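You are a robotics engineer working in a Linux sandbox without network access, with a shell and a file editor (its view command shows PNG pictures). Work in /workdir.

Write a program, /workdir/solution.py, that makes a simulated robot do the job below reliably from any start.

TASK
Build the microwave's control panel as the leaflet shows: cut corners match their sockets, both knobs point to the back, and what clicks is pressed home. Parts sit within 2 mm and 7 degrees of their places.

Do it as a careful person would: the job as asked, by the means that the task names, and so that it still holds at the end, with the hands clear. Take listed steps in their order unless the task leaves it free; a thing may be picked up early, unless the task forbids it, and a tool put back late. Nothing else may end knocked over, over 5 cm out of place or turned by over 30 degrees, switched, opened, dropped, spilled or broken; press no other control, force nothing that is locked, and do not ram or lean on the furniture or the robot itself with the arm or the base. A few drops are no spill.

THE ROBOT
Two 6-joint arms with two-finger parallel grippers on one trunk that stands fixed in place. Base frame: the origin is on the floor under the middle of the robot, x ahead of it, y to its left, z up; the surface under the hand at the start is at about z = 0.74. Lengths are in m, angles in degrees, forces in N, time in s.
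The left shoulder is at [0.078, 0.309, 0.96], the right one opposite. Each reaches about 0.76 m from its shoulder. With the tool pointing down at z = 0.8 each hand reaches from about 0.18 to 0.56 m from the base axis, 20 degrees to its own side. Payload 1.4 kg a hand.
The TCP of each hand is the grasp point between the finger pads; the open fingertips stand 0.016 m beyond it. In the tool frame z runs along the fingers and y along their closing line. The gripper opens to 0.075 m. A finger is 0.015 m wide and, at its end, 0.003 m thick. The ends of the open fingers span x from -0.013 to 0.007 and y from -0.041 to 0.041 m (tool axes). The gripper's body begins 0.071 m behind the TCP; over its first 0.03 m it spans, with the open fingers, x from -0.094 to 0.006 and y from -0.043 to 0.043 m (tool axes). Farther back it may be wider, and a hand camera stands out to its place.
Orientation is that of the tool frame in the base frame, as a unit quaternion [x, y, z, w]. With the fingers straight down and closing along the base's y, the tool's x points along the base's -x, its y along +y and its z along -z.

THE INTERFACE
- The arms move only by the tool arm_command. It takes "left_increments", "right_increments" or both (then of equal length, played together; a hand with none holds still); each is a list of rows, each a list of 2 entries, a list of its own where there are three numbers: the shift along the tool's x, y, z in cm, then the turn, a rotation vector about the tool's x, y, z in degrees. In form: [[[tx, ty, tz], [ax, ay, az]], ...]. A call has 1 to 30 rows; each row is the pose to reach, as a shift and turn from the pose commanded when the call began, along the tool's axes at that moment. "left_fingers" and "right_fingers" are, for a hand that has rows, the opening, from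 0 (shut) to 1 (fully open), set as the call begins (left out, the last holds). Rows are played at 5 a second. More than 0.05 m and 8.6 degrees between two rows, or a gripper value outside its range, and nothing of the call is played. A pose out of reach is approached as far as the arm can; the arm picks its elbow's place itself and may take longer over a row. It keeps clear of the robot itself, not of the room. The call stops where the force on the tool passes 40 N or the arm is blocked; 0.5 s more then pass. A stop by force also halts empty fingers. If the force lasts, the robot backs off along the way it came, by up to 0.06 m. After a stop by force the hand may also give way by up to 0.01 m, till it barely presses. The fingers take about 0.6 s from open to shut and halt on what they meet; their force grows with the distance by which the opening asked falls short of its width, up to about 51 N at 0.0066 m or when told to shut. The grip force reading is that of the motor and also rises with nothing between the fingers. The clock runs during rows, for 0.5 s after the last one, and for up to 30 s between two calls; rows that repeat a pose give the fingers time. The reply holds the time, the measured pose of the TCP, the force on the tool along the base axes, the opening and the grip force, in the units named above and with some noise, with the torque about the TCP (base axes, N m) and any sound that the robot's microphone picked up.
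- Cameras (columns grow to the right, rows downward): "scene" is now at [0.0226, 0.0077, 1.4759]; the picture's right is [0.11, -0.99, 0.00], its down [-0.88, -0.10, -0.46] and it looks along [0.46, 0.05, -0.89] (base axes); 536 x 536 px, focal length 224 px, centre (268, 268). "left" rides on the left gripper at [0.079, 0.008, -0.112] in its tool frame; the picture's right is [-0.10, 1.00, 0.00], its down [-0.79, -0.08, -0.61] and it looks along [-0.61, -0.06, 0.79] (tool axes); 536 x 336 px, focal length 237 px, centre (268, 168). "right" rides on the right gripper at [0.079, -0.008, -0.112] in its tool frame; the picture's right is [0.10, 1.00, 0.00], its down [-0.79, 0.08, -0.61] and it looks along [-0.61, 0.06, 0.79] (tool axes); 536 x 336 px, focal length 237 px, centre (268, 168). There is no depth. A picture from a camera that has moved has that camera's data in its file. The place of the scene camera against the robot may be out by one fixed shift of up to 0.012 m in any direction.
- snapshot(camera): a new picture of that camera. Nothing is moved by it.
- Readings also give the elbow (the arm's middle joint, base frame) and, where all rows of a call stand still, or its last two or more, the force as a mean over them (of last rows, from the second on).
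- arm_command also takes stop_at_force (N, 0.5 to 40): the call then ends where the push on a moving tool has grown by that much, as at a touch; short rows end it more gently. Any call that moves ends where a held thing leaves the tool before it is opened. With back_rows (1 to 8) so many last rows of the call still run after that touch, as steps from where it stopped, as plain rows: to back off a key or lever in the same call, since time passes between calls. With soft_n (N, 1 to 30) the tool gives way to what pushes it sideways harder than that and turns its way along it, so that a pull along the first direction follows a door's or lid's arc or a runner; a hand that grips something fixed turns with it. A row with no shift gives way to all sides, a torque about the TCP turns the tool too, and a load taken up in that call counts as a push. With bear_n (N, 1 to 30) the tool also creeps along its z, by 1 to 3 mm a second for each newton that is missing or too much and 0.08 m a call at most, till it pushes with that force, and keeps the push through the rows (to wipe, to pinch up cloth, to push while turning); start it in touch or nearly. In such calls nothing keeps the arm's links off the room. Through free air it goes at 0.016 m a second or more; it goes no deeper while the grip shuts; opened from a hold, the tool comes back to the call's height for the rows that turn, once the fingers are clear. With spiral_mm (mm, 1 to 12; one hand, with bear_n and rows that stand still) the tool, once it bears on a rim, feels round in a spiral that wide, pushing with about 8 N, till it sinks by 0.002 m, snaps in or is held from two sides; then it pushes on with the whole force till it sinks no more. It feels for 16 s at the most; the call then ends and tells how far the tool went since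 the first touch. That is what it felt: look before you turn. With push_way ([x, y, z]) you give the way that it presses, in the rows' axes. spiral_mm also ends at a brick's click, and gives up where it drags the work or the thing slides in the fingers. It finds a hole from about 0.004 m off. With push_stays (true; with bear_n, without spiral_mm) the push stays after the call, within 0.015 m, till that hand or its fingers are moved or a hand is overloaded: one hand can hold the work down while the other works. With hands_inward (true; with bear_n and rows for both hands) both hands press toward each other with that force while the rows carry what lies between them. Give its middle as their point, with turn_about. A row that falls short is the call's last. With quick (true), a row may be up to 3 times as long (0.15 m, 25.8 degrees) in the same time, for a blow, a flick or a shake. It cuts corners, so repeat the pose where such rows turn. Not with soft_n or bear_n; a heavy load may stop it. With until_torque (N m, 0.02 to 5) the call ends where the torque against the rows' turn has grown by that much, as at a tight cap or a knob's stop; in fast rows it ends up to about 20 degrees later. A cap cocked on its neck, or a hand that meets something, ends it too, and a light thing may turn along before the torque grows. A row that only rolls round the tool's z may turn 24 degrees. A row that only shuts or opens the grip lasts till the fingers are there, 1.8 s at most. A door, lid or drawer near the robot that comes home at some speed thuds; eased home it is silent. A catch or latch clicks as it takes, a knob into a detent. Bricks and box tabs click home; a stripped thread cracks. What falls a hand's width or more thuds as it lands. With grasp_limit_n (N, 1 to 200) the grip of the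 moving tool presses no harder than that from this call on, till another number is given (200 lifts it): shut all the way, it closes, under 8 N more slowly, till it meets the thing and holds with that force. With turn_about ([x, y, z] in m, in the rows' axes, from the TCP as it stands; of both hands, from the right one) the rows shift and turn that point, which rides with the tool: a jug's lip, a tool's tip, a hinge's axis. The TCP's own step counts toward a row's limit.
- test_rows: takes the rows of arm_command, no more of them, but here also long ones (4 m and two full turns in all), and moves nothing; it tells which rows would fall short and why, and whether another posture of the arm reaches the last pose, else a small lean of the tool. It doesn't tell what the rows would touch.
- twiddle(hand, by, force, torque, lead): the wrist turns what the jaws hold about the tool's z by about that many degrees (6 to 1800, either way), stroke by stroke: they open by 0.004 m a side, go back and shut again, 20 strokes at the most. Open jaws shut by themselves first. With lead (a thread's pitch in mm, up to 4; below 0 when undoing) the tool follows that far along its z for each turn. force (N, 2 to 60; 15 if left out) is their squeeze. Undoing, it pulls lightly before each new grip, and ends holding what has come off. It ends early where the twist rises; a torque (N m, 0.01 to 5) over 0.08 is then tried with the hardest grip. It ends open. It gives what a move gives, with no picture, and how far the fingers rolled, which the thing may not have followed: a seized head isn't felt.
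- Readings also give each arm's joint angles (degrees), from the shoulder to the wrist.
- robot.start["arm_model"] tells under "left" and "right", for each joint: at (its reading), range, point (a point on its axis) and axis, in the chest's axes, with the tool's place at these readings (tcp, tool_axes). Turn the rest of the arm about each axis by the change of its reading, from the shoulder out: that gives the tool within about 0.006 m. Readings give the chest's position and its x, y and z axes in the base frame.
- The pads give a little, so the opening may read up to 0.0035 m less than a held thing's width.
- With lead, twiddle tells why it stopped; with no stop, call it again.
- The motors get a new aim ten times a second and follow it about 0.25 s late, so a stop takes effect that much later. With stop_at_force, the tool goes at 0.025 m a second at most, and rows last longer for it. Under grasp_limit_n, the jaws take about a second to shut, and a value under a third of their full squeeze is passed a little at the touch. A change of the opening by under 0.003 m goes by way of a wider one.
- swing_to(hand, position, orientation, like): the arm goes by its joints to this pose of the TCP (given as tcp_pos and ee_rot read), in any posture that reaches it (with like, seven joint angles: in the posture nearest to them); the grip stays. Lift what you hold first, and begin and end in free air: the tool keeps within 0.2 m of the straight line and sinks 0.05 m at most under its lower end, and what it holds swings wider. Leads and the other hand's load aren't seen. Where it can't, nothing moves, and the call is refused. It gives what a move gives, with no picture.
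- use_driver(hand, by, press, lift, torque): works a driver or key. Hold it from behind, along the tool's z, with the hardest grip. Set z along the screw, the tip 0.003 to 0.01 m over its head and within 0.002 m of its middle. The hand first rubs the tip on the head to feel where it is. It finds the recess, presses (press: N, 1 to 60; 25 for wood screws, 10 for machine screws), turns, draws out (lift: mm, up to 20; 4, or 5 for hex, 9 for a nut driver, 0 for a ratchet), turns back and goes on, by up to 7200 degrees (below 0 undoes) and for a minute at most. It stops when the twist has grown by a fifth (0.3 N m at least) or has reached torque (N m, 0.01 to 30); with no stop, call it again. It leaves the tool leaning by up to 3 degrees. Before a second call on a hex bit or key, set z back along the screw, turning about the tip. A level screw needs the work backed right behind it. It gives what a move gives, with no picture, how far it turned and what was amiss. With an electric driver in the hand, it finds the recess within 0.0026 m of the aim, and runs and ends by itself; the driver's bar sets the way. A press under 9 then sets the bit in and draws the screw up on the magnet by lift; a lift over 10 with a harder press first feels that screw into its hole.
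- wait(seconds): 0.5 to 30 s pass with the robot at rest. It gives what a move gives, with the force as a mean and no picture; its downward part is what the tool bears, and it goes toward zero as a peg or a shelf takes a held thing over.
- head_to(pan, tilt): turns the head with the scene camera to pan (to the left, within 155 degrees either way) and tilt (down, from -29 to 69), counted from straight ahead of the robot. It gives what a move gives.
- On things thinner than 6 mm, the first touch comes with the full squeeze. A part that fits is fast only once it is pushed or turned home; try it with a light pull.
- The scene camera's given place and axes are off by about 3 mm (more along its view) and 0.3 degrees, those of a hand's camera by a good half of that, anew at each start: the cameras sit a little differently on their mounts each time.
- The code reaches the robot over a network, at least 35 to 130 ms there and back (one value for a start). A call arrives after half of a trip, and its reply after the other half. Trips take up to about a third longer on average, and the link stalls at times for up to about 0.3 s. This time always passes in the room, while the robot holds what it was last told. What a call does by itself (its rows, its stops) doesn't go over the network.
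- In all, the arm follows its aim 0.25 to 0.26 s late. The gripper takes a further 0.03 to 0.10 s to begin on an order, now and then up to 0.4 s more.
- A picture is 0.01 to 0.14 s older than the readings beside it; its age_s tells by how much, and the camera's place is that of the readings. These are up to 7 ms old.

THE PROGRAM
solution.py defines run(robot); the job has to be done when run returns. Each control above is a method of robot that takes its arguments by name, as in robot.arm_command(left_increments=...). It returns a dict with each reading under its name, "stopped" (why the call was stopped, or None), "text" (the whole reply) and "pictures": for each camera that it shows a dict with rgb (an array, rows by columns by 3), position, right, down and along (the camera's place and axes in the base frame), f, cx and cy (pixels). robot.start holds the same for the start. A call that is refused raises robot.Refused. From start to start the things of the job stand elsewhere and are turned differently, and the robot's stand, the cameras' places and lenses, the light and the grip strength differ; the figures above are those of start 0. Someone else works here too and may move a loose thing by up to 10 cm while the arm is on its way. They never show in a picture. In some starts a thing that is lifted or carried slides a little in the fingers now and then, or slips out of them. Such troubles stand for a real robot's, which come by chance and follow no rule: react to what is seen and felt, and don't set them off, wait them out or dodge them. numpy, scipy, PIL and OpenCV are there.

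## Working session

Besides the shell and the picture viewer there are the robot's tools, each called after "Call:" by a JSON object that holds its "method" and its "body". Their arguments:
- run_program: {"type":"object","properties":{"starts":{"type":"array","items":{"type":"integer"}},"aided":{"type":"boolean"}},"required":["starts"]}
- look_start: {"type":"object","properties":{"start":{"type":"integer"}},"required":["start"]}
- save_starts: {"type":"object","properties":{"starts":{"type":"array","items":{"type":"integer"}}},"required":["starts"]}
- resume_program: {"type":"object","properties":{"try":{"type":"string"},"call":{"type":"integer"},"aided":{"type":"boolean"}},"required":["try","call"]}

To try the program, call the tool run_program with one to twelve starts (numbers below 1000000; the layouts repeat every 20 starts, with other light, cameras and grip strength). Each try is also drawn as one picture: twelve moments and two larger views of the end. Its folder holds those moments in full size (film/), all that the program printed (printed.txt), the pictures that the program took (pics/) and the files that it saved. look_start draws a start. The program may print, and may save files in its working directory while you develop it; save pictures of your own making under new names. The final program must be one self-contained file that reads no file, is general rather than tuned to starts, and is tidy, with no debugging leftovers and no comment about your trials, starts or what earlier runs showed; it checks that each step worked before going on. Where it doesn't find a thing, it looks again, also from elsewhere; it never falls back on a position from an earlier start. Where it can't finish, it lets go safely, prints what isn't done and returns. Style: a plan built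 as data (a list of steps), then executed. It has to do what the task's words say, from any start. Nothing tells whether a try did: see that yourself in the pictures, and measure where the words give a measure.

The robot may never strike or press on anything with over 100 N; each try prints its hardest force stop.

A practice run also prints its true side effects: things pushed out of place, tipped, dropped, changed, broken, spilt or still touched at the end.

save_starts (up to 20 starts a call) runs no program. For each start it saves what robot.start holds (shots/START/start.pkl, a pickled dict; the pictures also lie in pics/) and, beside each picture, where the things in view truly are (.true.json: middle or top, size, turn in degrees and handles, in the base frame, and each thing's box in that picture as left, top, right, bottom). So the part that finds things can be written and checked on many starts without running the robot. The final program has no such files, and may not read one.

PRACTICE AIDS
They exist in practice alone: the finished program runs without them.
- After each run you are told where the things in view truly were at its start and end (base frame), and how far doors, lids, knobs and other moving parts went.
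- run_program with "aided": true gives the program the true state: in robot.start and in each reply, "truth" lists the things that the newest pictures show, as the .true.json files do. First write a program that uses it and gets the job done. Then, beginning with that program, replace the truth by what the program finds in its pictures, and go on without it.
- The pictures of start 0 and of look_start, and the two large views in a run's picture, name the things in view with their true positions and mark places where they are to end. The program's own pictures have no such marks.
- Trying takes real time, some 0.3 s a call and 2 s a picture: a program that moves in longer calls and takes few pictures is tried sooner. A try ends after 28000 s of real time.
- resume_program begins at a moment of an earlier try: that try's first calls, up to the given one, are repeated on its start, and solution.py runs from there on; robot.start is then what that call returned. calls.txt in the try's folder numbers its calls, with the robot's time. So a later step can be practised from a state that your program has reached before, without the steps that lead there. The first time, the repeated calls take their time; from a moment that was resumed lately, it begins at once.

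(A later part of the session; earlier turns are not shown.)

```bash
cd /workdir && cat src/g_seeing.py src/h_planning.py src/i_routes.py
```

```text
# ---------------------------------------------------------------- finding things in pictures

WORK_AREA = np.array([[175.0, -640.0], [815.0, 640.0]])


class Colours:
    """Sorts the pixels that show the free table, or something on it, by how they differ from the table around them.

    A white sheet that runs out over the table's back edge is the leaflet, and is left out.
    """

    def __init__(self, view, hidden):
        self.view = view
        grid = np.stack(np.meshgrid(*(np.arange(n, dtype='f4') for n in view.size)), -1)
        ground = view.ground(grid, 15.0)[..., :2]
        self.open = ((ground > WORK_AREA[0]) & (ground < WORK_AREA[1])).all(-1) & ~view.cover(view.blockers + hidden, 3)
        soft = cv2.GaussianBlur(view.tone, (0, 0), 0.7)
        bluish = self.open & (soft[..., 1] < np.percentile(soft[self.open][:, 1] if self.open.any() else 0, 30) + 0.1)
        usual = np.median(soft[bluish], 0) if bluish.any() else tone(RGB[0])
        plain = (self.open & (np.abs(soft - usual) < [0.6, 0.12, 0.06]).all(-1)).astype('f4')[..., None]
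        table = ((cv2.blur(soft * plain, (61, 61)) + 0.03 * usual) / (cv2.blur(plain, (61, 61))[..., None] + 0.03))
        light, warm, green = np.moveaxis(soft - table, -1, 0)
        neutral = (warm < 0.4) & (np.abs(green) < 0.3)
        classes = dict(red=green < -0.25, green=green > 0.42, warm=(warm > 0.62) & (green > -0.25), blue=warm < -0.25,
                       zinc=(warm > 0.36) & (warm < 0.68) & (np.abs(green) < 0.2), white=neutral & (warm > 0.1) & (light > 0.03),
                       dark=neutral & (light < -0.1) & ((warm > 0.11) | (light < -0.75)))
        for contour in cv2.findContours((classes['white'] & self.open).astype('u1'), cv2.RETR_EXTERNAL, cv2.CHAIN_APPROX_NONE)[0]:
            if (ground[contour[:, 0, 1], contour[:, 0, 0], 0] > WORK_AREA[1, 0] - 12).sum() > 40:
                self.open = cv2.drawContours(self.open.astype('u1'), [contour], 0, 0, cv2.FILLED) > 0
        self.classes = {name: mask & self.open for name, mask in classes.items()}
        self.filled = self.open & (np.any(list(classes.values()), 0) | (warm > 0.12))

    def blobs(self, colour):
        """The pixels of each patch of that colour, with its holes filled."""
        mask = cv2.morphologyEx(self.classes[colour].astype('u1'), cv2.MORPH_OPEN, np.ones((2, 2), 'u1'), anchor=(0, 0))
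        mask = cv2.morphologyEx(mask, cv2.MORPH_CLOSE, np.ones((3, 3), 'u1'))
        for contour in cv2.findContours(mask, cv2.RETR_EXTERNAL, cv2.CHAIN_APPROX_SIMPLE)[0]:
            if cv2.contourArea(contour) > 14:
                patch = cv2.drawContours(np.zeros_like(mask), [contour], 0, 1, cv2.FILLED)
                yield np.argwhere(patch)[:, ::-1].astype(float)

    def agreement(self, kind, pose, blob=None):
        """The share of the part's outline that is in the open, and how well that share is filled by the blob alone."""
        outline = self.view.cover([(kind.shape, inv(self.view.pose) @ pose)])
        uv = self.view.pixel(apply(pose, kind.shape.corners))
        seen = outline & self.open
        shown = seen.sum() / max(1, outline.sum()) * self.view.inside(uv, 0).mean()
        if not seen.any():
            return 0.0, 0.0
        inner = cv2.erode(seen.astype('u1'), np.ones((3, 3), 'u1')) > 0
        match = self.filled[inner if inner.any() else seen].mean()
        if blob is not None:
            match *= outline[blob[:, 1].astype(int), blob[:, 0].astype(int)].mean()
        return shown, match


def best_placings(colours, kind, poses, shifts):
    """For each pose, its shift along the table at which the picture changes colour most as the part's edges would make it."""
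    view, found = colours.view, []
    scale = np.array([0.7, 1.2, 1.2], 'f4')
    blur = max(0.8, 1.0 * view.focus / np.linalg.norm(poses[0][:3, 3] - view.pose[:3, 3]))
    soft = cv2.GaussianBlur(np.dstack([view.tone, colours.open.astype('f4')]), (0, 0), blur * 0.7)
    for pose in poses:
        edges = Edges(view, kind.shape, inv(view.pose) @ pose, margin=-400)
        chosen = np.flatnonzero(edges.painted)
        chosen = chosen[::len(chosen) // 130 + 1]
        if len(chosen) < 8:
            continue
        paints, normal = edges.paints[:, chosen], edges.normal[chosen]
        way = unit((tone(RGB)[paints[1]] - tone(RGB)[paints[0]]) * scale) * scale
        uv = view.project(edges.P[chosen] + (shifts @ view.pose[:3, :3])[:, None])
        after, before = sample(soft, uv + blur * normal), sample(soft, uv - blur * normal)
        step = np.tanh(((after - before)[..., :3] * way).sum(2) / 0.25)
        score = np.where(view.inside(uv) & (np.minimum(after, before)[..., 3] > 0.9), step - 0.15, 0).mean(1)
        found.append((score.max(), frame(shifts[score.argmax()]) @ pose))
    return [pose for _, pose in sorted(found, key=lambda entry: -entry[0])]


def refit(view, kind, pose, blockers=(), reaches=(3, 2)):
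    """Fits a part that stands level, near that pose and at its height."""
    fit = fit_edges(view, kind.shape, inv(view.pose) @ pose, knowledge(4, 4, 0.4, 0.2, 0.2, 8), blockers, reaches)
    fit.pose = view.pose @ fit.pose
    return fit


def by_pointer(view, kind, pose):
    """A knob's pose, turned to where a dark line crosses its top."""
    turned = pose @ frame(yaw=np.arange(0, 360, 2.0))
    line = [(0, share * kind.size[0], kind.size[2]) for share in np.linspace(0.2, 0.42, 6)]
    light = sample(view.tone, view.pixel(apply(turned, line)))[..., 0]
    return turned[np.median(np.minimum(np.roll(light, 10, 0), np.roll(light, -10, 0)) - light, 1).argmax()]


def recognise(view, kind, pose, blockers=()):
    """Fits a part near a known pose by its edges alone, as glare can wash out its colour, and tries which way round it lies."""
    edges = Edges(view, kind.shape, inv(view.pose) @ pose, view.blockers + list(blockers))
    if len(edges.uv) < 12:
        return Fit(pose, None, 0.0, 0)
    shifts = lattice(np.arange(-12, 12.1, 1.0), np.arange(-12, 12.1, 1.0), [0])
    uv = view.project(edges.P + (shifts @ view.pose[:3, :3])[:, None])
    soft = cv2.GaussianBlur(view.tone, (0, 0), 0.8)
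    score = np.tanh(np.linalg.norm(sample(soft, uv + 1.2 * edges.normal) - sample(soft, uv - 1.2 * edges.normal), axis=2) / 0.25).mean(1)
    starts = [pose, *frame(shifts[score.argmax()]) @ pose @ frame(yaw=np.array([0, -7, 7] if kind is not FASCIA else [0]))]
    best = max((refit(view, kind, start, blockers, (4, 3, 2)) for start in starts), key=lambda fit: fit.support)
    if kind in (SMALL_KNOB, LARGE_KNOB):
        return refit(view, kind, by_pointer(view, kind, best.pose), blockers)
    others = [refit(view, kind, best.pose @ frame(yaw=yaw), blockers) for yaw in range(90, int(kind.period), 90)]
    note('  recognise', kind.name, gap(pose, best.pose), best.support, [o.support for o in others])  #D
    return max([best, *others], key=lambda fit: fit.support + 0.02 * (fit is best))


def match(colours, kind, blob, height=0.0):
    """The best reading of a blob as a part of that kind standing at that height, or None."""
    view = colours.view
    waist = height + 0.6 * min(kind.size[2], 22)
    points = view.ground(blob, waist)
    middle = np.r_[points[:, :2].mean(0), height]
    outline = np.argwhere(view.cover([(kind.shape, inv(view.pose) @ frame(middle))]))[:, ::-1]
    if not len(outline) or not (0.05 if kind is FASCIA else 0.22) < len(blob) / len(outline) < (4 if kind in (FASCIA, FUSE) else 2.3):
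        return None
    middle[:2] += (middle[:2] - view.ground(outline, waist)[:, :2].mean(0)).clip(-6, 6)
    sight = middle - view.pose[:3, 3]
    axis = np.degrees(np.arctan2(sight[1], sight[0]))
    along, across, yaws = np.arange(-16, 11, 2.0), np.arange(-7.5, 8, 1.5), np.arange(0, kind.period, 360 if kind.round else 12)
    if kind is FASCIA:
        values, vectors = np.linalg.eigh(np.cov(points[:, :2].T))
        if values[1] < 15 ** 2:
            return None
        axis = np.degrees(np.arctan2(*vectors[::-1, 1]))
        (x, y), sides, angle = cv2.minAreaRect(points[:, :2].astype('f4'))
        axis = angle + 90 * round(wrap(axis - angle, 180) / 90)
        spare = max(15, 175 - max(sides) / 2)
        middle, along, across = np.array([x, y, height]), np.arange(-spare, spare, 3), np.arange(-15, 16, 2.5)
        yaws = np.add.outer([0, 180], [-3, -1.5, 0, 1.5, 3]).ravel() + axis
    shifts = apply(frame(yaw=axis), [(x, y, 0) for x in along for y in across])
    best = None
    for pose in best_placings(colours, kind, frame(middle, yaw=yaws), shifts)[:3]:
        fit = refit(view, kind, pose)
        if kind in (SMALL_KNOB, LARGE_KNOB):
            fit = refit(view, kind, by_pointer(view, kind, fit.pose))
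        shown, agreement = colours.agreement(kind, fit.pose, blob)
        score = fit.support * agreement * min(1, shown / (0.45 if kind is FASCIA else 0.8))
        if best is None or score > best.score:
            best = Thing(kind, fit.pose, score, np.linalg.norm(fit.pose[:3, 3] - view.pose[:3, 3]))
    return best


class Bench:
    """What is known of the table: the arms' calibration, the board's place and the parts."""

    def __init__(self, robot):
        self.robot = robot
        self.arms = [Arm(robot, side) for side in ('left', 'right')]
        self.board, self.board_sigmas, self.covariance = None, (30, 30, 5), None
        self.things = []
        self.rng = np.random.default_rng(0)

    def loose(self):
        return [thing for thing in self.things if not thing.fitted and all(arm.held is not thing for arm in self.arms)]

    def place_of(self, thing):
        return next((arm.pose @ arm.in_hand for arm in self.arms if arm.held is thing), thing.pose)

    def in_the_way(self, view, things):
        return [(thing.kind.shape, inv(view.pose) @ self.place_of(thing)) for thing in things]

    def look(self, arm, anchor=True, learn=True):
        """A picture from that arm's camera, posed by the board where it shows and else by the arm's readings."""
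        picture = self.robot.snapshot(camera=arm.side)
        trace_truth(picture)  #D
        hand = inv(arm.mount)
        view = View(picture['pictures'][arm.side], arm.pose @ arm.mount, [(fingers(arm.opening), hand), (palm(arm.opening), hand)])
        if self.board is None:
            self.board = self.spot_board(view)
        view.anchored = anchor and self.board is not None and self.anchor(arm, view, learn)
        view.to_arm = arm.pose @ arm.mount @ inv(view.pose)
        if not any(other.sightings for other in self.arms):
            self.board = None
        trace_view(self, arm, view)  #D
        return view

    def find_mount(self, arm):
        """Corrects the camera's given place on the hand by where it sees the fingers."""
        picture = self.robot.snapshot(camera=arm.side)['pictures'][arm.side]
        DBG['calls'] += 1  #D
        hand, shape = inv(arm.given_mount), fingers(arm.opening, 1.5)
        view = View(picture, arm.pose @ arm.given_mount, [(palm(arm.opening), hand)])
        prior = carry_over(hand).T @ knowledge(1.5, 1.5, 3, 0.2, 0.2, 0.2) @ carry_over(hand)
        near = search_edges(view, shape, hand, np.linalg.inv(prior), self.rng)
        fit = fit_edges(view, shape, near, prior, reaches=(5, 3, 2.5), expected=hand, by_paint=True)
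        note('mount', arm.side, gap(arm.given_mount, inv(fit.pose)), fit.support)  #D
        if fit.support > 0.55:
            arm.given_mount = inv(fit.pose)
        return fit.support > 0.55

    @staticmethod
    def spot_board(view):
        """A first guess at the board's place, from a green patch of its size."""
        green = cv2.morphologyEx((view.tone[..., 2] > 0.3).astype('u1'), cv2.MORPH_CLOSE, np.ones((7, 7), 'u1'))
        for contour in sorted(cv2.findContours(green, cv2.RETR_EXTERNAL, cv2.CHAIN_APPROX_NONE)[0], key=cv2.contourArea)[:-4:-1]:
            (x, y), sides, angle = cv2.minAreaRect(view.ground(contour[:, 0], BOARD_TOP)[:, :2].astype('f4'))
            if 260 < max(sides) < 400 and 35 < min(sides) < 110:
                return frame([x, y, BOARD_TOP], yaw=wrap(angle + 90 * (sides[1] > sides[0]) + 90, 180) - 90)
        return None

    def doubt(self, arm):
        """The covariance of a nudge of the arm's camera, as its calibration has it."""
        first = len(ERROR_SIGMAS) * self.arms.index(arm)
        own = slice(first, first + len(ERROR_SIGMAS))
        spread = np.diag(ERROR_SIGMAS ** 2) if self.covariance is None else self.covariance[own, own]
        J = gap(arm.pose @ arm.mount, arm.camera_for(arm.q, arm.aim, arm.errors + 1e-3 * np.eye(len(ERROR_SIGMAS)))) / 1e-3
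        return 2 * J.T @ spread @ J + np.diag([1, 1, 1, 0.25, 0.25, 0.25]) ** 2

    def anchor(self, arm, view, learn):
        T = inv(view.pose) @ self.board
        blockers = self.in_the_way(view, [thing for thing in self.things if apart(self.place_of(thing), self.board) < 260])
        edges = Edges(view, BOARD, T, view.blockers + blockers)
        if len(edges.uv) < 100 or np.median(edges.P[:, 2]) > 400:
            return False
        across = carry_over(inv(T))
        spread = across @ self.doubt(arm) @ across.T
        if not any(other.sightings for other in self.arms):
            spread = np.diag([12, 12, 15, 4, 4, 3]) ** 2
        elif not arm.sightings:
            spread += np.diag([15, 15, 0, 0, 0, 3]) ** 2
        vague = np.median((edges.J @ spread * edges.J).sum(1)) > 2.5 ** 2
        for attempt in range(5 if vague else 2):
            near = search_edges(view, BOARD, T, spread * (1 if vague else 4), self.rng, blockers) if vague or attempt else T
            fit = fit_edges(view, BOARD, near, np.linalg.inv(spread), blockers, (4, 3, 2.5) if vague else (4, 2.5), T, True)
            if fit.support > (0.55 if vague or attempt else 0.45):
                break
        else:
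            note('no anchor', arm.side, fit.support, fit.count)  #D
            return False
        note('anchor', arm.side, len(arm.sightings), attempt, fit.support, fit.count, gap(arm.pose, self.board @ inv(fit.pose) @ inv(arm.mount)))  #D
        if learn and (not arm.sightings or np.abs(arm.q - arm.sightings[-1][0]).max() > 6):
            across = carry_over(fit.pose)
            spread = across @ np.linalg.inv(fit.information + 1e-3 * np.eye(6)) @ across.T + np.diag([0.3, 0.3, 0.3, 0.1, 0.1, 0.1]) ** 2
            arm.sightings.append((arm.q, arm.aim, inv(fit.pose), np.linalg.inv(np.linalg.cholesky(spread))))
            del arm.sightings[12:-30]
            self.board, self.covariance = calibrate(self.arms, self.board, self.board_sigmas, 4 if len(arm.sightings) < 6 else 1)
        view.pose = self.board @ inv(fit.pose)
        return True

    def colours(self, view):
        busy = [thing for thing in self.things if thing not in self.loose()]
        T = inv(view.pose) @ self.board
        return Colours(view, [(BOARD, T), (BOLT_TABS, T)] + self.in_the_way(view, busy))

    def survey(self, view, anew=None):
        """Brings the list of loose things up to date. What lies about the pose `anew` is looked at afresh."""
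        colours = self.colours(view)
        eye = view.pose[:3, 3]
        for thing in self.loose():
            if np.linalg.norm(thing.pose[:3, 3] - eye) < 1.3 * max(thing.distance, 300):
                shown, filled = colours.agreement(thing.kind, thing.pose)
                if shown > (0.3 if thing.kind is FASCIA else 0.7) and filled < (0.6 if thing.kind is FASCIA else 0.2):
                    note('gone', thing.kind.name, thing.pose[:2, 3])  #D
                    self.things.remove(thing)
        known, found = self.loose(), []
        for colour in colours.classes:
            for blob in colours.blobs(colour):
                spot = frame(view.ground(blob.mean(0), 10.0))
                distance = np.linalg.norm(spot[:3, 3] - eye)
                there = [thing for thing in known if covers(thing, spot, 8)]
                wanted = anew is not None and (apart(spot, anew) < 45 or any(apart(thing.pose, anew) < 10 for thing in there))
                if distance > 560 or not wanted and any(thing.score > 0.5 and thing.distance < 1.35 * distance for thing in there):
                    continue
                readings = [match(colours, kind, blob) for kind in KINDS if kind.colour == colour]
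                best = max(filter(None, readings), key=lambda thing: thing.score, default=None)
                if best is not None and best.score > 0.42:
                    note('  saw', best.kind.name, best.pose[:2, 3], yaw_of(best.pose), best.distance, [r.score for r in readings if r])  #D
                    found.append(best)
        found.sort(key=lambda thing: -thing.score * thing.kind.size[:2].prod() ** 0.2)
        kept = []
        for thing in found:
            if not any(clash(thing, other) for other in kept) and self.enter(thing, anew):
                kept.append(thing)
                if thing.kind is BLOCK:
                    kept += self.find_fuse(view, thing)
        return colours

    def enter(self, new, anew):
        """Takes a sighting into the list, unless a better one stands in its place."""
        rivals = [thing for thing in self.loose() if clash(thing, new)]
        fresh = anew is not None and any(apart(thing.pose, anew) < 10 for thing in rivals)
        if any(worth(thing) * (0.6 if fresh else 1) > worth(new) for thing in rivals):
            return False
        self.things = [thing for thing in self.things if thing not in rivals] + [new]
        return True

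    def find_fuse(self, view, block):
        fit = refit(view, FUSE, level(block.pose, block.pose[2, 3] + GROOVE))
        note('  fuse', fit.support, gap(block.pose, fit.pose))  #D
        self.things = [thing for thing in self.things if thing.fitted or thing.kind is not FUSE or apart(thing.pose, block.pose) > 30
                       or thing not in self.loose()]
        if fit.support < 0.45 or any(thing.kind is FUSE and thing not in self.loose() for thing in self.things):
            return []
        self.things.append(Thing(FUSE, fit.pose, block.score, block.distance))
        return self.things[-1:]


def worth(thing):
    return thing.score * thing.kind.size[:2].prod() ** 0.15 / max(thing.distance, 200) ** 0.7


def covers(thing, spot, margin):
    return (np.abs((inv(thing.pose) @ spot)[:2, 3]) < thing.kind.size[:2] / 2 + margin).all()


def clash(a, b):
    if {a.kind, b.kind} == {FUSE, BLOCK} and abs(a.pose[2, 3] - b.pose[2, 3]) > GROOVE / 2:
        return False
    return covers(a, b.pose, b.kind.size[:2].min() / 2 - 3) and covers(b, a.pose, a.kind.size[:2].max() / 2)\
        or covers(b, a.pose, a.kind.size[:2].min() / 2 - 3) and covers(a, b.pose, b.kind.size[:2].max() / 2)


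# ---------------------------------------------------------------- planning moves

CELL, GRID_CORNER, GRID_SIZE = 1.0, np.array([0.0, -800.0]), (900, 1600)
TRUNK = Shape([prism(span(-200, 150, -420, 420), 0, 170, 'black')], 0)


class Terrain:
    """The height of what stands on the table, each thing widened by a margin."""

    def __init__(self, board, placed, margin=4.0):
        self.heights = np.zeros(GRID_SIZE, 'f4')
        solids = [apply(T, np.vstack(solid[:2])) for shape, T in [(TRUNK, np.eye(4)), *placed] + ([] if board is None else
                  [(BOARD, board), (CLIPS, board), (BOLT_TABS, board)]) for solid in shape.solids]
        for corners in sorted(solids, key=lambda corners: corners[:, 2].max()):
            outline = (corners[:, None, :2] + disc(2 * margin, corners=8)).reshape(-1, 2)
            cells = np.round((outline - GRID_CORNER)[:, ::-1] / CELL * 8).astype('i4')
            cv2.fillConvexPoly(self.heights, cv2.convexHull(cells), float(corners[:, 2].max()), shift=3)

    def under(self, points):
        cells = np.round((points[..., :2] - GRID_CORNER) / CELL).astype(int).clip(0, np.array(GRID_SIZE) - 1)
        return self.heights[cells[..., 0], cells[..., 1]]

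    def clearance(self, T, points):
        """How far the points of a body at these poses stay above the things, or above the bare table."""
        world = apply(T, points)
        return (world[..., 2] - self.under(world)).min(-1)


def lattice(*axes):
    return np.stack(np.meshgrid(*axes), -1).reshape(-1, 3).astype(float)


HAND_POINTS = np.vstack([lattice([74, 86, 98], [-20, 0, 20], [-106, -134]), lattice([10, 30, 50], [-8, 8], [-108]),
                         lattice([-100, -70, -40, -15, 8], [-46, -23, 0, 23, 46], [-64]), lattice([-75, -12], [-30, 30], [-150, -220])])
FINGER_POINTS = np.array([(x, y, z) for z, back, front, thick in ((16, -7, 5, 3.3), (8, -12, 5.5, 4.3), (0, -17, 6, 5.3), (-14, -26, 7, 7),
                          (-26, -41, 7, 12), (-38, -56, 7, 17), (-52, -73, 7, 22))
                          for x in (back, (back + front) / 2, front) for y in (0, thick)], float)
PAD = np.array([(x, 0, z) for z in range(16, 0, -1) for x in np.linspace(-7 - 0.62 * (16 - z), 4.6, 12)])


def finger_points(opening):
    half = FINGER_POINTS + [0, opening / 2, 0]
    return np.vstack([half, half * [1, -1, 1]])


def hand_points(opening):
    return np.vstack([HAND_POINTS, finger_points(opening)])


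def foot_points(kind):
    width, depth = kind.size[:2]
    return lattice(np.linspace(-width / 2, width / 2, int(width / 11) + 2), np.linspace(-depth / 2, depth / 2, int(depth / 11) + 2), [0])


def travel(arm, goal, terrain, opening=None, headroom=22.0):
    """Goes to a pose by the joints, raised wherever the hand or its load would come near something."""
    if arm.leeway(goal) < -4:
        raise Trouble(f'the {arm.side} arm does not reach there')
    ends = np.array([arm.joints, arm.joints_at(goal)])
    count = int(np.abs(ends[1] - ends[0]).max() / 1.0) + 2
    path = np.linspace(*ends, count)
    points = hand_points(arm.opening) if opening is None else np.vstack([hand_points(arm.opening), hand_points(opening)])
    if arm.held is not None:
        points = np.vstack([points, apply(arm.in_hand, foot_points(arm.held.kind))])
    points = (points[:, None] + [(0, 0, 0), (7, 7, 0), (-7, -7, 0), (7, -7, 0), (-7, 7, 0)]).reshape(-1, 3)
    poses = arm.pose_at(path)
    along = np.r_[0, np.cumsum(np.linalg.norm(np.diff(apply(poses, points[::20]), axis=0), axis=2).max(1))]
    wanted = np.minimum(headroom, 4 + 0.5 * np.minimum(along, along[-1] - along))
    lift = np.zeros(count)
    for _ in range(3):
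        lift += np.maximum(0, wanted - terrain.clearance(arm.pose_at(lifted(path, lift)), points))
        lift = (lift - 0.4 * np.maximum(0, np.abs(along - along[:, None]) - 25)).max(1).clip(0, 160)
    path = np.vstack([lifted(path, lift), ends[1]])
    if not arm.allows(path[np.linspace(0, count, 9).astype(int)[1:]]):
        raise Trouble(f'the {arm.side} arm has no clear way there')
    arm.follow(path, opening)


def lifted(joints, height):
    """The joint angles with the hand raised by about that height from the shoulder, keeping its direction."""
    reach = UPPER_ARM * np.sin(np.radians(joints[:, 1])) + FOREARM * np.sin(np.radians(joints[:, 1] + joints[:, 2] - FOREARM_BEND))
    angle = np.degrees(height / np.maximum(reach, 150))
    joints = joints + np.outer(angle, [0, -1, 0, 1, 0, 0])
    joints[:, 3] = np.minimum(joints[:, 3], JOINT_HIGH[3] - 5)
    return joints


# ---------------------------------------------------------------- choosing grips and places to change grip

PITCHES = (-20, -6, 8, 16, 23, 30, 37, 43, 48, 53)
SPOTS = lattice(np.arange(250, 680, 40), np.arange(-440, 441, 40), [0])
HOP = 1.0


def grasp(grip, pitch):
    """The tool pose, in the part's frame, with the pads about the grip's point and the fingertips at their height."""
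    R = pointing(grip.heading, pitch)
    pad = PAD @ R.T
    lowest = pad[:, 2].min()
    middle = pad[pad[:, 2] < lowest + 6].mean(0)
    return frame([grip.x - middle[0], -middle[1], grip.tip - lowest], R)


def strain(arm, T, opening, terrain):
    """What it costs to have the hand at these poses; infinite where it is out of reach or would touch something."""
    cost = np.full(len(T), np.inf)
    index = np.flatnonzero(arm.leeway(T) > 3)
    T = T[index]
    leeway = np.minimum(arm.leeway(T), arm.leeway(raised(T, 30)) + 3)
    body = terrain.clearance(T, HAND_POINTS)
    pitch = np.degrees(np.arcsin(-T[:, 2, 0]))
    cramped = np.maximum(0, 230 - apart(T @ frame(-WRIST_TO_TCP), arm.root)) / 100
    clear = (leeway > 3) & (body > 3) & (terrain.clearance(T, finger_points(opening)) > 0)
    cost[index[clear]] = (((pitch - 19) / 42) ** 2 + np.maximum(0, 1 - leeway / 18) + np.maximum(0, 1 - body / 20) + cramped)[clear]
    return cost


@dataclass(eq=False)
class Hold:
    """A way to hold a part: the arm, the tool's pose in the part's frame, the grip and the cost of going on from there."""
    arm: Arm
    tool: np.ndarray
    grip: Grip
    onward: float = np.inf


class Routes:
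    """The cheapest ways to bring a part to one of its seats, setting it down on the table to change grip where that helps."""

    def __init__(self, bench, kind, seats, others):
        self.kind, self.seats = kind, seats
        self.table, self.sockets, self.room = (Terrain(bench.board, others, margin) for margin in (3.0, 0.5, 16.0))
        self.holds = [Hold(arm, grasp(grip, pitch), grip) for arm in bench.arms for grip in kind.grips for pitch in PITCHES]
        for hold in self.holds:
            hold.onward = self.seating(hold).min()
        self.spots, self.from_spot = np.zeros((0, 4, 4)), np.zeros(0)

    def seating(self, hold):
        return 1.5 * strain(hold.arm, self.seats @ hold.tool, hold.grip.width + 2.5, self.sockets)

    def staging(self, hold, table):
        return strain(hold.arm, self.spots @ hold.tool, min(hold.grip.width + 0.9 * hold.grip.room, FULL_OPENING), table)

    def free(self, spots, room):
        feet = apply(spots, foot_points(self.kind))
        return ((room.under(feet) == 0) & (feet[..., 0] > 215) & (feet[..., 0] < 710) & (np.abs(feet[..., 1]) < 520)).all(1)

    def widen(self):
        """Adds the ways that lead over the table."""
        if len(self.spots) or self.kind is FUSE:
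            return
        spots = frame(SPOTS[:, None], yaw=np.arange(0, self.kind.period, 30)).reshape(-1, 4, 4)
        self.spots = spots[self.free(spots, self.room)]
        costs = np.array([self.staging(hold, self.table) for hold in self.holds])
        onward = np.array([hold.onward for hold in self.holds])
        for _ in range(4):
            self.from_spot = (costs + onward[:, None]).min(0) + HOP
            onward = np.minimum(onward, (costs + self.from_spot).min(1, initial=np.inf))
        for hold, cost in zip(self.holds, onward):
            hold.onward = cost

    def picks(self, pose, table=None):
        """Ways to take the part up, the best first: cost, hold and opening. Fingers set askew turn the part as they shut."""
        found = []
        skews = np.array([0.0] if self.kind in (FUSE, FASCIA) or self.kind.round else [0, -10, 10, -20, 20, -32, 32])
        for hold in self.holds:
            for room, price in ((1, 0), (0.7, 0.3), (0.45, 0.8)) if np.isfinite(hold.onward) else ():
                openings = np.minimum(hold.grip.width + room * hold.grip.room + 0.3 * np.abs(skews), FULL_OPENING)
                for skew, opening in zip(skews, openings):
                    tool = frame(yaw=skew) @ hold.tool
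                    if hold.arm.leeway(pose @ tool) > 3:
                        cost = strain(hold.arm, (pose @ tool)[None], opening, table or self.table)[0] + price + (abs(skew) / 9) ** 1.3
                        found.append((cost + hold.onward, Hold(hold.arm, tool, hold.grip), opening))
        found = sorted((entry for entry in found if np.isfinite(entry[0])), key=lambda entry: entry[0])
        if not len(self.spots) and self.kind is not FUSE and (not found or found[0][0] > HOP + 0.3):
            self.widen()
            return self.picks(pose, table) if len(self.spots) else found
        return found

    def puts(self, hold, origin, seat=True, now=None):
        """Where to take the held part, the best first: cost, pose and whether that is a seat. `now` stands for today's table."""
        found = [(cost, pose, True) for cost, pose in zip(self.seating(hold), self.seats) if seat and np.isfinite(cost)]
        if not found or min(entry[0] for entry in found) > HOP + 0.6:
            self.widen()
        if len(self.spots):
            now = now or self
            costs = self.staging(hold, now.table) + self.from_spot + apart(self.spots, origin) / 1500
            costs[~self.free(self.spots, now.room)] = np.inf
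            found += [(costs[i], self.spots[i], False) for i in np.argsort(costs)[:12] if np.isfinite(costs[i])]
        return sorted(found, key=lambda entry: entry[0])
```

```bash
cd /workdir && cat src/j_handling.py src/k_seating.py dev/x_job.py dev/dbg.py dev/lg.sh dev/show.py
```

```text
# ---------------------------------------------------------------- looking about

CALIBRATION_VIEWS = ((0, -10, 15, 230, 33), (30, -45, 10, 200, 30), (60, 25, 22, 190, 40), (80, 0, 0, 200, 22), (10, -15, 38, 180, 58),
                     (-10, -85, 22, 180, 45), (70, 0, 5, 290, 42), (90, 50, 20, 170, 42))
SURVEY_VIEWS = ((0, 10, 85, 80, 0, 0), (55, 5, 95, 70, 0, 0), (30, 25, 75, 65, 0, 0), (0, 30, 70, 60, 0, 0), (-30, 15, 85, 70, 0, 0),
                (-55, 0, 100, 75, 0, 0), (-50, 0, 100, 75, 0, -60))


def placed(things):
    return [(thing.kind.shape, thing.pose) for thing in things]


def terrain_of(bench, margin=4.0):
    held = [arm.held for arm in bench.arms]
    return Terrain(bench.board, placed(thing for thing in bench.things if thing not in held), margin)


def park(bench, arm):
    home = np.array([48 * arm.outward, 0, 100, 65, 0, 0.0])
    if np.abs(arm.joints - home).max() > 6:
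        travel(arm, arm.pose_at(home), terrain_of(bench), headroom=50)


def make_way(bench, arm):
    for other in bench.arms:
        if other is not arm:
            park(bench, other)


def viewpoint(arm, target, heading, pitch, distance, lean):
    """The tool pose whose camera sees the target from that distance, on a line that leans so far from the vertical."""
    R = pointing(heading, pitch)
    eye = target + distance * (turn(2, heading) @ turn(1, -lean))[:, 2]
    return frame(eye - R @ arm.mount[:3, 3], R)


def take_bearings(bench):
    """Finds the board and calibrates both arms on it."""
    for arm in bench.arms:
        bench.find_mount(arm)
        park(bench, arm)
    for arm in bench.arms:
        s = arm.outward
        for y, heading in ((30, -10), (-60, -25), (120, 0)):
            if bench.board is None:
                travel(arm, viewpoint(arm, np.array([520, s * y, 0]), s * heading, 15, 290, 32), terrain_of(bench))
                bench.look(arm)
        for y, heading, pitch, distance, lean in CALIBRATION_VIEWS:
            target = apply(bench.board, [-s * y, 0, 0])
            for more in range(0, 30, 5):
                T = viewpoint(arm, target, s * heading, pitch + more, distance, min(lean + more, 60))
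                if arm.leeway(T) > 8:
                    travel(arm, T, terrain_of(bench), headroom=70)
                    bench.look(arm)
                    break
        park(bench, arm)
    bench.board_sigmas = (0.01, 0.01, 0.001)


def look_around(bench):
    for arm in bench.arms:
        make_way(bench, arm)
        for joints in SURVEY_VIEWS:
            travel(arm, arm.pose_at(np.array(joints) * [arm.outward, 1, 1, 1, -arm.outward, -arm.outward]), terrain_of(bench), headroom=70)
            bench.survey(bench.look(arm))


# ---------------------------------------------------------------- taking up and setting down

HOVER = 45.0


def spread(*sigmas):
    return np.diag(np.array(sigmas, float) ** 2)


def along_sight(eye, pose, sigma):
    """The covariance of a shift of the pose along the line of sight."""
    ray = np.r_[unit(apply(inv(pose), eye)), 0, 0, 0]
    return sigma ** 2 * np.outer(ray, ray)


def refine(view, camera, kind, pose, doubt, blockers=(), reaches=(4, 2.5)):
    """Updates a part's pose and its covariance from a picture taken at that camera pose. Also gives the fit's support."""
    T = inv(camera) @ pose
    size_bias = along_sight(camera[:3, 3], pose, 0.4 * T[2, 3] ** 2 / (view.focus * kind.size[:2].mean()))
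    prior = np.linalg.inv(doubt)
    fit = fit_edges(view, kind.shape, T, prior, blockers, reaches, bias=size_bias + spread(0.05, 0.05, 0.05, 0.3, 0.3, 0.1))
    return camera @ fit.pose, np.linalg.inv(prior + fit.information), fit.support


def nearest_turn(kind, pose, like):
    """The same placing of a symmetric part, turned to be closest to another."""
    angle = yaw_of(like) - yaw_of(pose)
    return pose @ frame(yaw=angle - wrap(angle, kind.period))


def reachable(arm, T, height):
    path = np.vstack([np.linspace(arm.joints, arm.joints_at(raised(T, height + 60)), 5)[1:], arm.joints_at(raised(T, np.array([height, 0])))])
    return arm.allows(path)


def rise(arm, height):
    """Lifts the hand straight up, or as nearly so as the arm reaches."""
    T = raised(arm.pose, height)
    if arm.leeway(T) > 0:
        arm.glide(T, learn=False)
    else:
        arm.follow(lifted(arm.joints[None], np.array([height])), pace=0.6, learn=False)


def inspect(bench, arm, thing):
    """Looks at a loose part from close by, and returns the view if it lies as known."""
    kind, view = thing.kind, bench.look(arm)
    neighbours = [other for other in bench.things if other is not thing and 20 < apart(bench.place_of(other), thing.pose) < 120]
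    fit = recognise(view, kind, thing.pose, bench.in_the_way(view, neighbours))
    note('  inspect', fit.pose[:3, 3], yaw_of(fit.pose), fit.support, truth_at(fit.pose, 25))  #D
    if fit.support < 0.6:
        bench.things.remove(thing)
        bench.survey(view)
        raise Trouble(f'the {kind.name} is not where it was')
    before, thing.pose = thing.pose, nearest_turn(kind, fit.pose, thing.pose)
    thing.score, thing.distance = fit.support, 200
    if abs(wrap(yaw_of(thing.pose) - yaw_of(before))) > 12:
        raise Trouble(f'the {kind.name} lies another way round')
    return view


def pick(bench, thing, choices):
    """Takes a part up in the first of these ways that the robot allows, and returns the hold as it turned out."""
    kind = thing.kind
    for cost, hold, opening in choices[:12]:
        if reachable(hold.arm, thing.pose @ hold.tool, HOVER):
            break
    else:
        raise Trouble(f'no hand can take the {kind.name}')
    arm = hold.arm
    note('PICK', kind.name, thing.pose[:2, 3], yaw_of(thing.pose), arm.side, 'cost', cost, 'width', hold.grip.width, 'opening', opening, 'pitch', np.degrees(np.arcsin(-hold.tool[2, 0])), 'heading', wrap(yaw_of(thing.pose @ hold.tool) - 180))  #D
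    make_way(bench, arm)
    travel(arm, raised(thing.pose @ hold.tool, HOVER), terrain_of(bench), opening)
    view = inspect(bench, arm, thing)
    doubt = along_sight(view.pose[:3, 3], thing.pose, 1.0 if view.anchored else 2.0) + spread(0.5, 0.5, 0.3, 0.6, 0.6, 2)
    pose = view.to_arm @ thing.pose
    blockers = [other for other in bench.things if other is not thing and 20 < apart(other.pose, pose) < 120]

    def follow_up(motion):
        view = bench.look(arm, anchor=False)
        new, new_doubt, support = refine(view, view.pose, kind, pose, doubt + motion, bench.in_the_way(view, blockers))
        note('  track', gap(pose, new), support, 'z', new[2, 3], 'tool', gap(new @ hold.tool, arm.pose))  #D
        if support < 0.4:
            raise Trouble(f'lost sight of the {kind.name}')
        return new, new_doubt

    arm.settle(raised(level(pose, pose[2, 3]) @ hold.tool, 14), 2.5, 4)
    pose, doubt = follow_up(spread(0.5, 0.5, 0.3, 0.1, 0.1, 0.3))
    for _ in range(3):
        arm.settle(level(pose, pose[2, 3]) @ hold.tool, 1.8, 1.1)
        pose, doubt = follow_up(spread(0.4, 0.4, 0.25, 0.1, 0.1, 0.3))
        miss = arm.pose[:3, 3] - (pose @ hold.tool)[:3, 3]
        if np.hypot(*miss[:2]) < 2.5 and abs(miss[2]) < 1.5:
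            break
    arm.grip(0)
    note('  gripped', arm.opening, arm.reply[f'{arm.side}_grasp_force'])  #D
    if abs(arm.opening + 1.5 - hold.grip.width) > 6:
        raise Trouble(f'the fingers missed the {kind.name}')
    pose = squeezed(kind, hold.grip, pose, arm.pose)
    pose, doubt = follow_up(spread(1.5, 1.5, 0.2, 0.5, 0.5, 1 if kind is FASCIA else 4))
    arm.held, arm.in_hand, arm.hand_doubt = thing, inv(arm.pose) @ pose, doubt
    rise(arm, 25)
    check_hold(arm, bench.look(arm, anchor=False))
    return Hold(arm, inv(arm.in_hand), hold.grip)


def squeezed(kind, grip, pose, tool):
    """Where shutting fingers leave a part: midway between them and, unless it is round, square to them."""
    middle = frame([grip.x, 0, grip.tip])
    pose = frame(-tool[:3, 1] * (inv(tool) @ pose @ middle)[1, 3] * [1, 1, 0]) @ pose
    return pose if kind.round else pose @ middle @ frame(yaw=wrap(yaw_of(tool @ frame(yaw=90)) - yaw_of(pose), 90)) @ inv(middle)


def check_hold(arm, view):
    """Measures anew how the part sits in the hand."""
    kind = arm.held.kind
    if arm.opening < 3:
        raise Trouble(f'the {kind.name} slipped out')
    new, doubt, support = refine(view, arm.mount, kind, arm.in_hand, arm.hand_doubt + spread(0.25, 0.25, 0.25, 0.7, 0.7, 0.5))
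    note('  in hand', gap(arm.in_hand, new), support, 'opening', arm.opening)  #D
    if support < 0.35:
        raise Trouble(f'the {kind.name} has shifted in the fingers')
    arm.in_hand, arm.hand_doubt = new, doubt


def let_go(bench, hold, pose):
    """Opens the fingers as far as there is room and rises straight up, leaving the part at that pose."""
    arm, terrain = hold.arm, terrain_of(bench, margin=1.5)
    tool = raised(pose @ inv(arm.in_hand), 3)
    openings = np.minimum(hold.grip.width + hold.grip.room * np.array([0.7, 0.5, 0.35, 0.2]), FULL_OPENING)
    arm.grip(next((opening for opening in openings if terrain.clearance(tool, finger_points(opening)) > 0), openings[-1]))
    thing, arm.held = arm.held, None
    thing.pose = pose
    rise(arm, 32)
    return thing


def put(bench, hold, spot):
    """Sets the held part down on the table."""
    arm = hold.arm
    note('PUT', spot[:2, 3], yaw_of(spot))  #D
    travel(arm, raised(spot, 20) @ inv(arm.in_hand), terrain_of(bench))
    view = bench.look(arm)
    check_hold(arm, view)
    down = view.to_arm @ spot @ inv(arm.in_hand)
    arm.work([(4, raised(down, 2), 0 * UP), (3, down, -2.5 * UP), (2, down, -2.5 * UP), (2, down, 0 * UP)], foot_of(hold))
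    note('  down', gap(view.to_arm @ spot, arm.pose @ arm.in_hand))  #D
    let_go(bench, hold, level(inv(view.to_arm) @ arm.pose @ arm.in_hand))


def foot_of(hold):
    """The point of the held part's foot that lies under the fingers, in the tool's frame."""
    return apply(hold.arm.in_hand, [hold.grip.x, 0, 0])


# ---------------------------------------------------------------- seating parts


@dataclass
class Step:
    """One part of the leaflet.

    x: its place along the board; foot: its foot's height over the board when home; entry: that height when it first meets its seat;
    way: how it is brought in; plug: the size of what has to mate; press: the force that clicks it home, if it clicks.
    """
    kind: Kind
    x: float
    foot: float
    entry: float
    way: callable
    plug: tuple = None
    press: float = 0.0

    def seats(self, board):
        return board @ frame([self.x, 0, self.foot], yaw=np.arange(0, 360, self.kind.period))


def shove(pose, force=0.0, along=(0, 0), rows=2):
    """A stroke in the seat's frame: the part goes to the pose while it is pressed down and pushed sideways."""
    return rows, pose, np.array([*along, -force], float)


def canted(step, corner, offset, height):
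    """The part at its seat's mouth with one corner dipped, drawn back from that corner by the offset."""
    plug = np.array(step.plug or step.kind.size[:2])
    slope = np.degrees(np.arctan(np.clip(0.11 * plug.min(), 1.5, 3.0) / plug)) * corner
    return nudge([*(-offset * corner), step.entry - step.foot + height, -slope[1], slope[0], 0])


def corner_first(step, sense, offset):
    """Ways in that dip one corner, slide it against the seat's walls and then stand the part up; errors of some mm don't matter."""
    for corner in np.array([(1, -1), (-1, 1), (-1, -1), (1, 1)]) * (0.71 if step.kind.round else 1):
        along = sense * unit(corner)
        yield canted(step, corner, sense * offset, 7), [
            shove(canted(step, corner, sense * offset, -0.5), 3, rows=4), shove(canted(step, corner, -0.6 * sense, -1), 3, 3.5 * along, 5),
            shove(canted(step, corner, -0.6 * sense, -1.5), 3, 3.5 * along), shove(frame([0, 0, step.entry - step.foot - 3]), 4, 1.5 * along, 4),
            shove(frame(), 7, rows=4), shove(frame(), 7)]


def into_socket(step):
    return corner_first(step, 1, 2.6)


def over_peg(step):
    return corner_first(step, -1, 2.0)


def straight_down(step):
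    """Ways in that come down level, at first on the spot and then a little to either side."""
    rise = step.entry - step.foot
    for x in (0, 1.2, -1.2, 0):
        yield frame([x, 0, rise + 4]), [shove(frame([x, 0, rise - 1]), 2, rows=4), shove(frame([0, 0, rise - 2]), 3), shove(frame(), 6, rows=6),
                                        shove(frame(), 6)]


def measure(bench, arm, pose, learn=False):
    """A view, and by how much the held part misses the pose in it."""
    view = bench.look(arm, learn=learn)
    check_hold(arm, view)
    miss = gap(pose, view.pose @ inv(arm.mount) @ arm.in_hand)
    note('  MISS', view.anchored, miss, truth_at(pose))  #D
    return view, miss


def clicked(said):
    return 'click' in said.lower()


def seat(bench, hold, step, goal):
    """Brings the held part into its seat and presses it. Tells whether it clicked; raises Trouble if it does not go in."""
    arm, rise_to_mouth = hold.arm, step.entry - step.foot
    note('SEAT', yaw_of(goal), 'pitch', np.degrees(np.arcsin(-hold.tool[2, 0])), 'heading', wrap(yaw_of(goal @ hold.tool) - 180), 'leeway', arm.leeway(goal @ hold.tool), 'tip', apply(hold.tool, PAD)[:, 2].min())  #D
    travel(arm, raised(goal, rise_to_mouth + 16) @ inv(arm.in_hand), terrain_of(bench))
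    view, _ = measure(bench, arm, goal, learn=True)
    checkpoint(bench)  #D
    terrain = terrain_of(bench, margin=1.0)

    def awkwardness(way):
        tool = goal @ way[1][0][1] @ inv(arm.in_hand)
        squeeze = terrain.clearance(raised(tool, 1), hand_points(arm.opening + 1.5)) < 0
        return 3 * squeeze + 6 * (arm.leeway(tool) < 1) + unit(way[1][1][2][:2]) @ inv(arm.in_hand)[:2, 0]

    def work(strokes):
        return arm.work([(rows, view.to_arm @ goal @ pose @ inv(arm.in_hand), goal[:3, :3] @ force) for rows, pose, force in strokes], foot_of(hold))

    for start, strokes in sorted(step.way(step), key=awkwardness):
        note(' way', gap(frame(), start), strokes[1][2])  #D
        for _ in range(3):
            arm.settle(view.to_arm @ goal @ start @ inv(arm.in_hand), 1.0, 2.5)
            view, miss = measure(bench, arm, goal @ start)
            if np.hypot(*miss[:2]) < 1.5:
                break
        said = work(strokes + [shove(frame(), rows=3)])
        view, miss = measure(bench, arm, goal)
        if clicked(said) or miss[2] < rise_to_mouth - 2.3 and np.hypot(*miss[:2]) < 3.5:
            break
        rise(arm, 10)
    else:
        raise Trouble(f'the {step.kind.name} does not go in')
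    if step.press and not clicked(said):
        said = work([shove(frame(), step.press, rows=8), shove(frame(), step.press), shove(frame(), rows=5)])
        measure(bench, arm, goal)
    let_go(bench, hold, goal).fitted = True
    return clicked(said)


def poke(bench, point, force, headings):
    """Presses on a point with the shut fingertips, and returns what was heard."""
    terrain = terrain_of(bench, margin=1.0)
    tools = frame(point) @ np.array([grasp(Grip(0, heading, 0, 0), pitch) for heading in headings for pitch in PITCHES])
    tips = np.array([PAD[(PAD @ tool[2, :3]).argmin()] for tool in tools])
    tools = frame(point - apply(tools, tips[:, None])[:, 0]) @ tools
    costs = np.array([strain(arm, raised(tools, 3), 0, terrain) for arm in bench.arms])
    costs += 0.5 * np.array([[apart(arm.pose, frame(point)) > 100] for arm in bench.arms])
    for side, i in np.column_stack(np.unravel_index(np.argsort(costs, None)[:8], costs.shape)):
        if np.isfinite(costs[side, i]) and reachable(bench.arms[side], tools[i], 20):
            break
    else:
        raise Trouble('no hand can press there')
    arm = bench.arms[side]
    note('POKE', point, arm.side, 'pitch', np.degrees(np.arcsin(-tools[i][2, 0])), 'heading', wrap(yaw_of(tools[i]) - 180))  #D
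    make_way(bench, arm)
    travel(arm, raised(tools[i], 18), terrain_of(bench), 0)
    tool = bench.look(arm, learn=False).to_arm @ tools[i]
    arm.settle(raised(tool, 6), 1.0, 2.5)
    said = arm.work([(4, tool, -3 * UP), (8, tool, -force * UP), (2, tool, -force * UP), (5, tool, 0 * UP)], tips[i])
    note('  poked', gap(tool, arm.pose))  #D
    rise(arm, 30)
    return said


def check_seat(bench, arm, thing):
    """Looks how a part that has been let go sits, and returns by how much it misses its place."""
    view = bench.look(arm, learn=False)
    others = bench.in_the_way(view, [other for other in bench.things if other.fitted and other is not thing])
    pose, _, support = refine(view, view.pose, thing.kind, thing.pose, spread(1, 1, 2, 2, 2, 2), others)
    note('  AFTER', gap(thing.pose, pose), support, truth_at(thing.pose))  #D
    return gap(thing.pose, pose), support


PLAN = [
    Step(FUSE, -18, 5, 13, straight_down, press=15),
    Step(BUZZER, 50, 0, RIM, into_socket, press=25),
    Step(RELAY, -74, 0, RIM, into_socket, press=25),
    Step(DISPLAY, -114, 0, RIM, into_socket, press=25),
    Step(TIMER, 14, 0, RIM, into_socket, press=25),
    Step(SELECTOR, -44, 0, RIM, into_socket, press=25),
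    Step(SWITCH, 74, 0, RIM, into_socket, press=25),
    Step(SWITCH, 98, 0, RIM, into_socket, press=25),
    Step(PLUNGER, 126, 0, RIM, into_socket, press=25),
    Step(START_KEY, 98, 9, 14, over_peg, (12, 20), press=25),
    Step(STOP_KEY, 74, 9, 14, over_peg, (12, 20), press=25),
    Step(FASCIA, 0, 7, 20.8, straight_down, press=25),
    Step(BEZEL, -114, 20, 23, into_socket, (42.8, 18.3), press=25),
    Step(SMALL_KNOB, -44, 24.5, 34, over_peg, (6, 6), press=25),
    Step(LARGE_KNOB, 14, 24.5, 34, over_peg, (6, 6), press=25),
]


def fit(bench, step):
    kind = step.kind
    for attempt in range(8):
        try:
            if not any(t.kind is kind for t in bench.loose()):
                look_around(bench)
            thing = max((t for t in bench.loose() if t.kind is kind), key=lambda t: t.score)
            routes = Routes(bench, kind, step.seats(bench.board), placed(t for t in bench.things if t is not thing))
            hold = pick(bench, thing, routes.picks(thing.pose))
        except Trouble as e:
            note('TROUBLE', e)
            if 'round' in str(e) or 'not where' in str(e): continue
            raise
        for cost, pose, is_seat in routes.puts(hold, thing.pose):
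            if reachable(hold.arm, pose @ hold.tool, 25):
                break
        if is_seat:
            click = seat(bench, hold, step, pose)
            check_seat(bench, hold.arm, thing)
            if kind is FUSE and not click:
                poke(bench, apply(thing.pose, [0, 0, 6]), 20, [0])
                check_seat(bench, hold.arm, thing)
            return
        put(bench, hold, pose)


def run(robot):
    bench = resumed(robot, '009_start0/ck0070.pk')
    for arm in bench.arms: arm.friction = FRICTION.copy()
    bench.things = [t for t in bench.things if t.score > 0.42]
    for step in PLAN:
        fit(bench, step)
        checkpoint(bench)
import pickle, time, os
np.set_printoptions(precision=2, suppress=True, linewidth=220)
DBG = dict(calls=0, views=0, truth={}, t0=time.time(), last=[])
def fmt(a):
    if isinstance(a, (float, np.floating)): return f'{a:.2f}'
    if isinstance(a, (list, tuple)): return '[' + ' '.join(fmt(x) for x in a) + ']'
    if isinstance(a, np.ndarray): return '[' + ' '.join(f'{x:.2f}' for x in a.ravel()) + ']'
    return str(a)
def note(*a):
    with open('log.txt', 'a') as f: f.write(f"c{DBG['calls']} v{DBG['views']} " + ' '.join(fmt(x) for x in a) + '\n')
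def gist(reply):
    return [l for l in reply['text'].split('\n') if l and not l.startswith(('left_', 'right_', 'chest', 'head')) and 'joints allow' not in l]
def trace_call(arm, reply):
    DBG['calls'] += 1
    odd = gist(reply)[1:]
    if odd: note('TEXT', odd)
def trace_truth(r):
    DBG['calls'] += 1
    DBG['last'] = r.get('truth') or []
    for t in DBG['last']: DBG['truth'][(t['name'], tuple(np.round(t['centre'][:2], 2)))] = t
def trace_view(bench, arm, view):
    DBG['views'] += 1
    ok, png = cv2.imencode('.png', view.rgb.astype('u1'))
    pickle.dump(dict(png=png, f=view.focus, pose=view.pose, side=arm.side, mount=arm.mount, opening=arm.opening, board=bench.board, truth=DBG['last'], anchored=view.anchored,
                     held=None if arm.held is None else (arm.held.kind.name, arm.in_hand), things=[(t.kind.name, bench.place_of(t), t.fitted) for t in bench.things]), open(f"v{DBG['views']:03d}.pkl", 'wb'))
def report(bench):
    for t in bench.things: note('THING', t.kind.name, t.pose[:3, 3], yaw_of(t.pose), t.score, t.distance)
    pickle.dump(list(DBG['truth'].values()), open('truth.pk', 'wb'))
    print(len(bench.things), 'things; missing', [k.name for k in KINDS if sum(t.kind is k for t in bench.things) < 1 + (k is SWITCH)], 'cpu', round(time.process_time()), 'real', round(time.time() - DBG['t0']))
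def state_of(bench):
    arms = [{k: v for k, v in a.__dict__.items() if k not in ('robot', 'reply', 'held')} for a in bench.arms]
    return dict(arms=arms, board=bench.board, board_sigmas=bench.board_sigmas, covariance=bench.covariance, things=[(t.kind.name, t.pose, t.score, t.distance, t.fitted) for t in bench.things],
                held=[None if a.held is None else bench.things.index(a.held) for a in bench.arms], calls=DBG['calls'], views=DBG['views'], extra=getattr(bench, 'extra', None))
def checkpoint(bench):
    pickle.dump(state_of(bench), open(f"ck{DBG['calls']:04d}.pk", 'wb')); note('CHECKPOINT')
def restore(bench, path):
    s = pickle.load(open(path, 'rb')); K = {k.name: k for k in KINDS}
    bench.board, bench.board_sigmas, bench.covariance = s['board'], s['board_sigmas'], s['covariance']
    bench.things = [Thing(K[n], *rest) for n, *rest in s['things']]
    for a, d, h in zip(bench.arms, s['arms'], s['held']): a.__dict__.update(d); a.held = None if h is None else bench.things[h]
    DBG['calls'], DBG['views'] = s['calls'], s['views']
    return s

def resumed(robot, path):
    bench = object.__new__(Bench); bench.robot = robot; bench.rng = np.random.default_rng(0)
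    bench.arms = [object.__new__(Arm) for _ in range(2)]
    for a in bench.arms: a.robot = robot; a.reply = robot.start
    restore(bench, '/workdir/runs/' + path)
    for a in bench.arms: a.read(robot.start)
    return bench
def trace_move(arm, before, aims, path, moved, learn):
    with open('moves.pk', 'ab') as f: pickle.dump(dict(side=arm.side, before=before, aims=aims, goal=path[-1], q=arm.q, joints=arm.joints, way=arm.way, moved=moved, learn=learn, call=DBG['calls'], held=arm.held is not None), f)
def truth_at(goal, r=14):
    return [(t['name'][-6:], np.array(t['centre']) * 1000, np.array(t['foot_top_z']) * 1000, t['yaw'], t['tilt']) for t in DBG['last'] if apart(frame(np.array(t['centre']) * 1000), goal) < r]
#!/bin/bash
# lg.sh RUN [extra exclusion]
grep -v "settle\|anchor \|in hand\|saw\|track\|CHECK\|recognise\|gone\| fuse 0\.${2:+\|$2}" /workdir/runs/$1/log.txt | sed 's/\.00\b//g; s/\([0-9]\.[0-9]\)[0-9]\b/\1/g' | cut -c1-190
"""show.py RUN scale crop v1 v2 ... : views with model overlays. crop = 'all' or 'tip' or y0,y1,x0,x1 ; suffix r on view = raw"""
import sys,pickle
sys.path[:0]=['/workdir','/workdir/dev']
from solution import *
from mont import mont
K={k.name:k for k in KINDS}
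def load(run,n):
    d=pickle.load(open(f'/workdir/runs/{run}/v{int(n):03d}.pkl','rb'))
    rgb=cv2.imdecode(d['png'],1); hand=inv(d['mount'])
    v=View(dict(rgb=rgb,f=d['f'],cx=268,cy=168),d['pose'],[(fingers(d['opening']),hand),(palm(d['opening']),hand)])
    v.anchored=d['anchored']; v.to_arm=np.eye(4)
    return v,d
def draw(v,items,sc,crop=(0,336,0,536),label=''):
    y0,y1,x0,x1=crop
    im=cv2.resize(np.ascontiguousarray(v.rgb[y0:y1,x0:x1,::-1].astype('u1')),None,fx=sc,fy=sc,interpolation=cv2.INTER_CUBIC)
    for shape,T,col in items:
        e=Edges(v,shape,inv(v.pose)@T,v.blockers)
        for p in (e.uv+0.5-[x0,y0])*sc: cv2.circle(im,(int(p[0]),int(p[1])),0 if sc<3 else 1,col,-1)
    im=np.ascontiguousarray(im[::-1,::-1]); cv2.putText(im,label,(3,14),0,0.5,(0,255,255),1)
    return im
if __name__=='__main__':
    run,sc,crop=sys.argv[1],float(sys.argv[2]),sys.argv[3]
    crop={'all':(0,336,0,536),'tip':(70,220,160,376),'wide':(40,260,100,436)}.get(crop) or tuple(map(int,crop.split(',')))
    ims=[]
    for n in sys.argv[4:]:
        v,d=load(run,n.rstrip('r'))
        items=[]
        if not n.endswith('r'):
            items=[(BOARD,d['board'],(255,255,0))]+[(K[k].shape,T,(255,0,255)) for k,T,f in d['things'] if not (d['held'] and d['held'][0]==k)]
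            if d['held']: items.append((K[d['held'][0]].shape,v.pose@inv(d['mount'])@d['held'][1],(0,255,255)))
        ims.append(draw(v,items,sc,crop,n))
    mont(ims,max(1,min(len(ims),int(1600//ims[0].shape[1]))))
```

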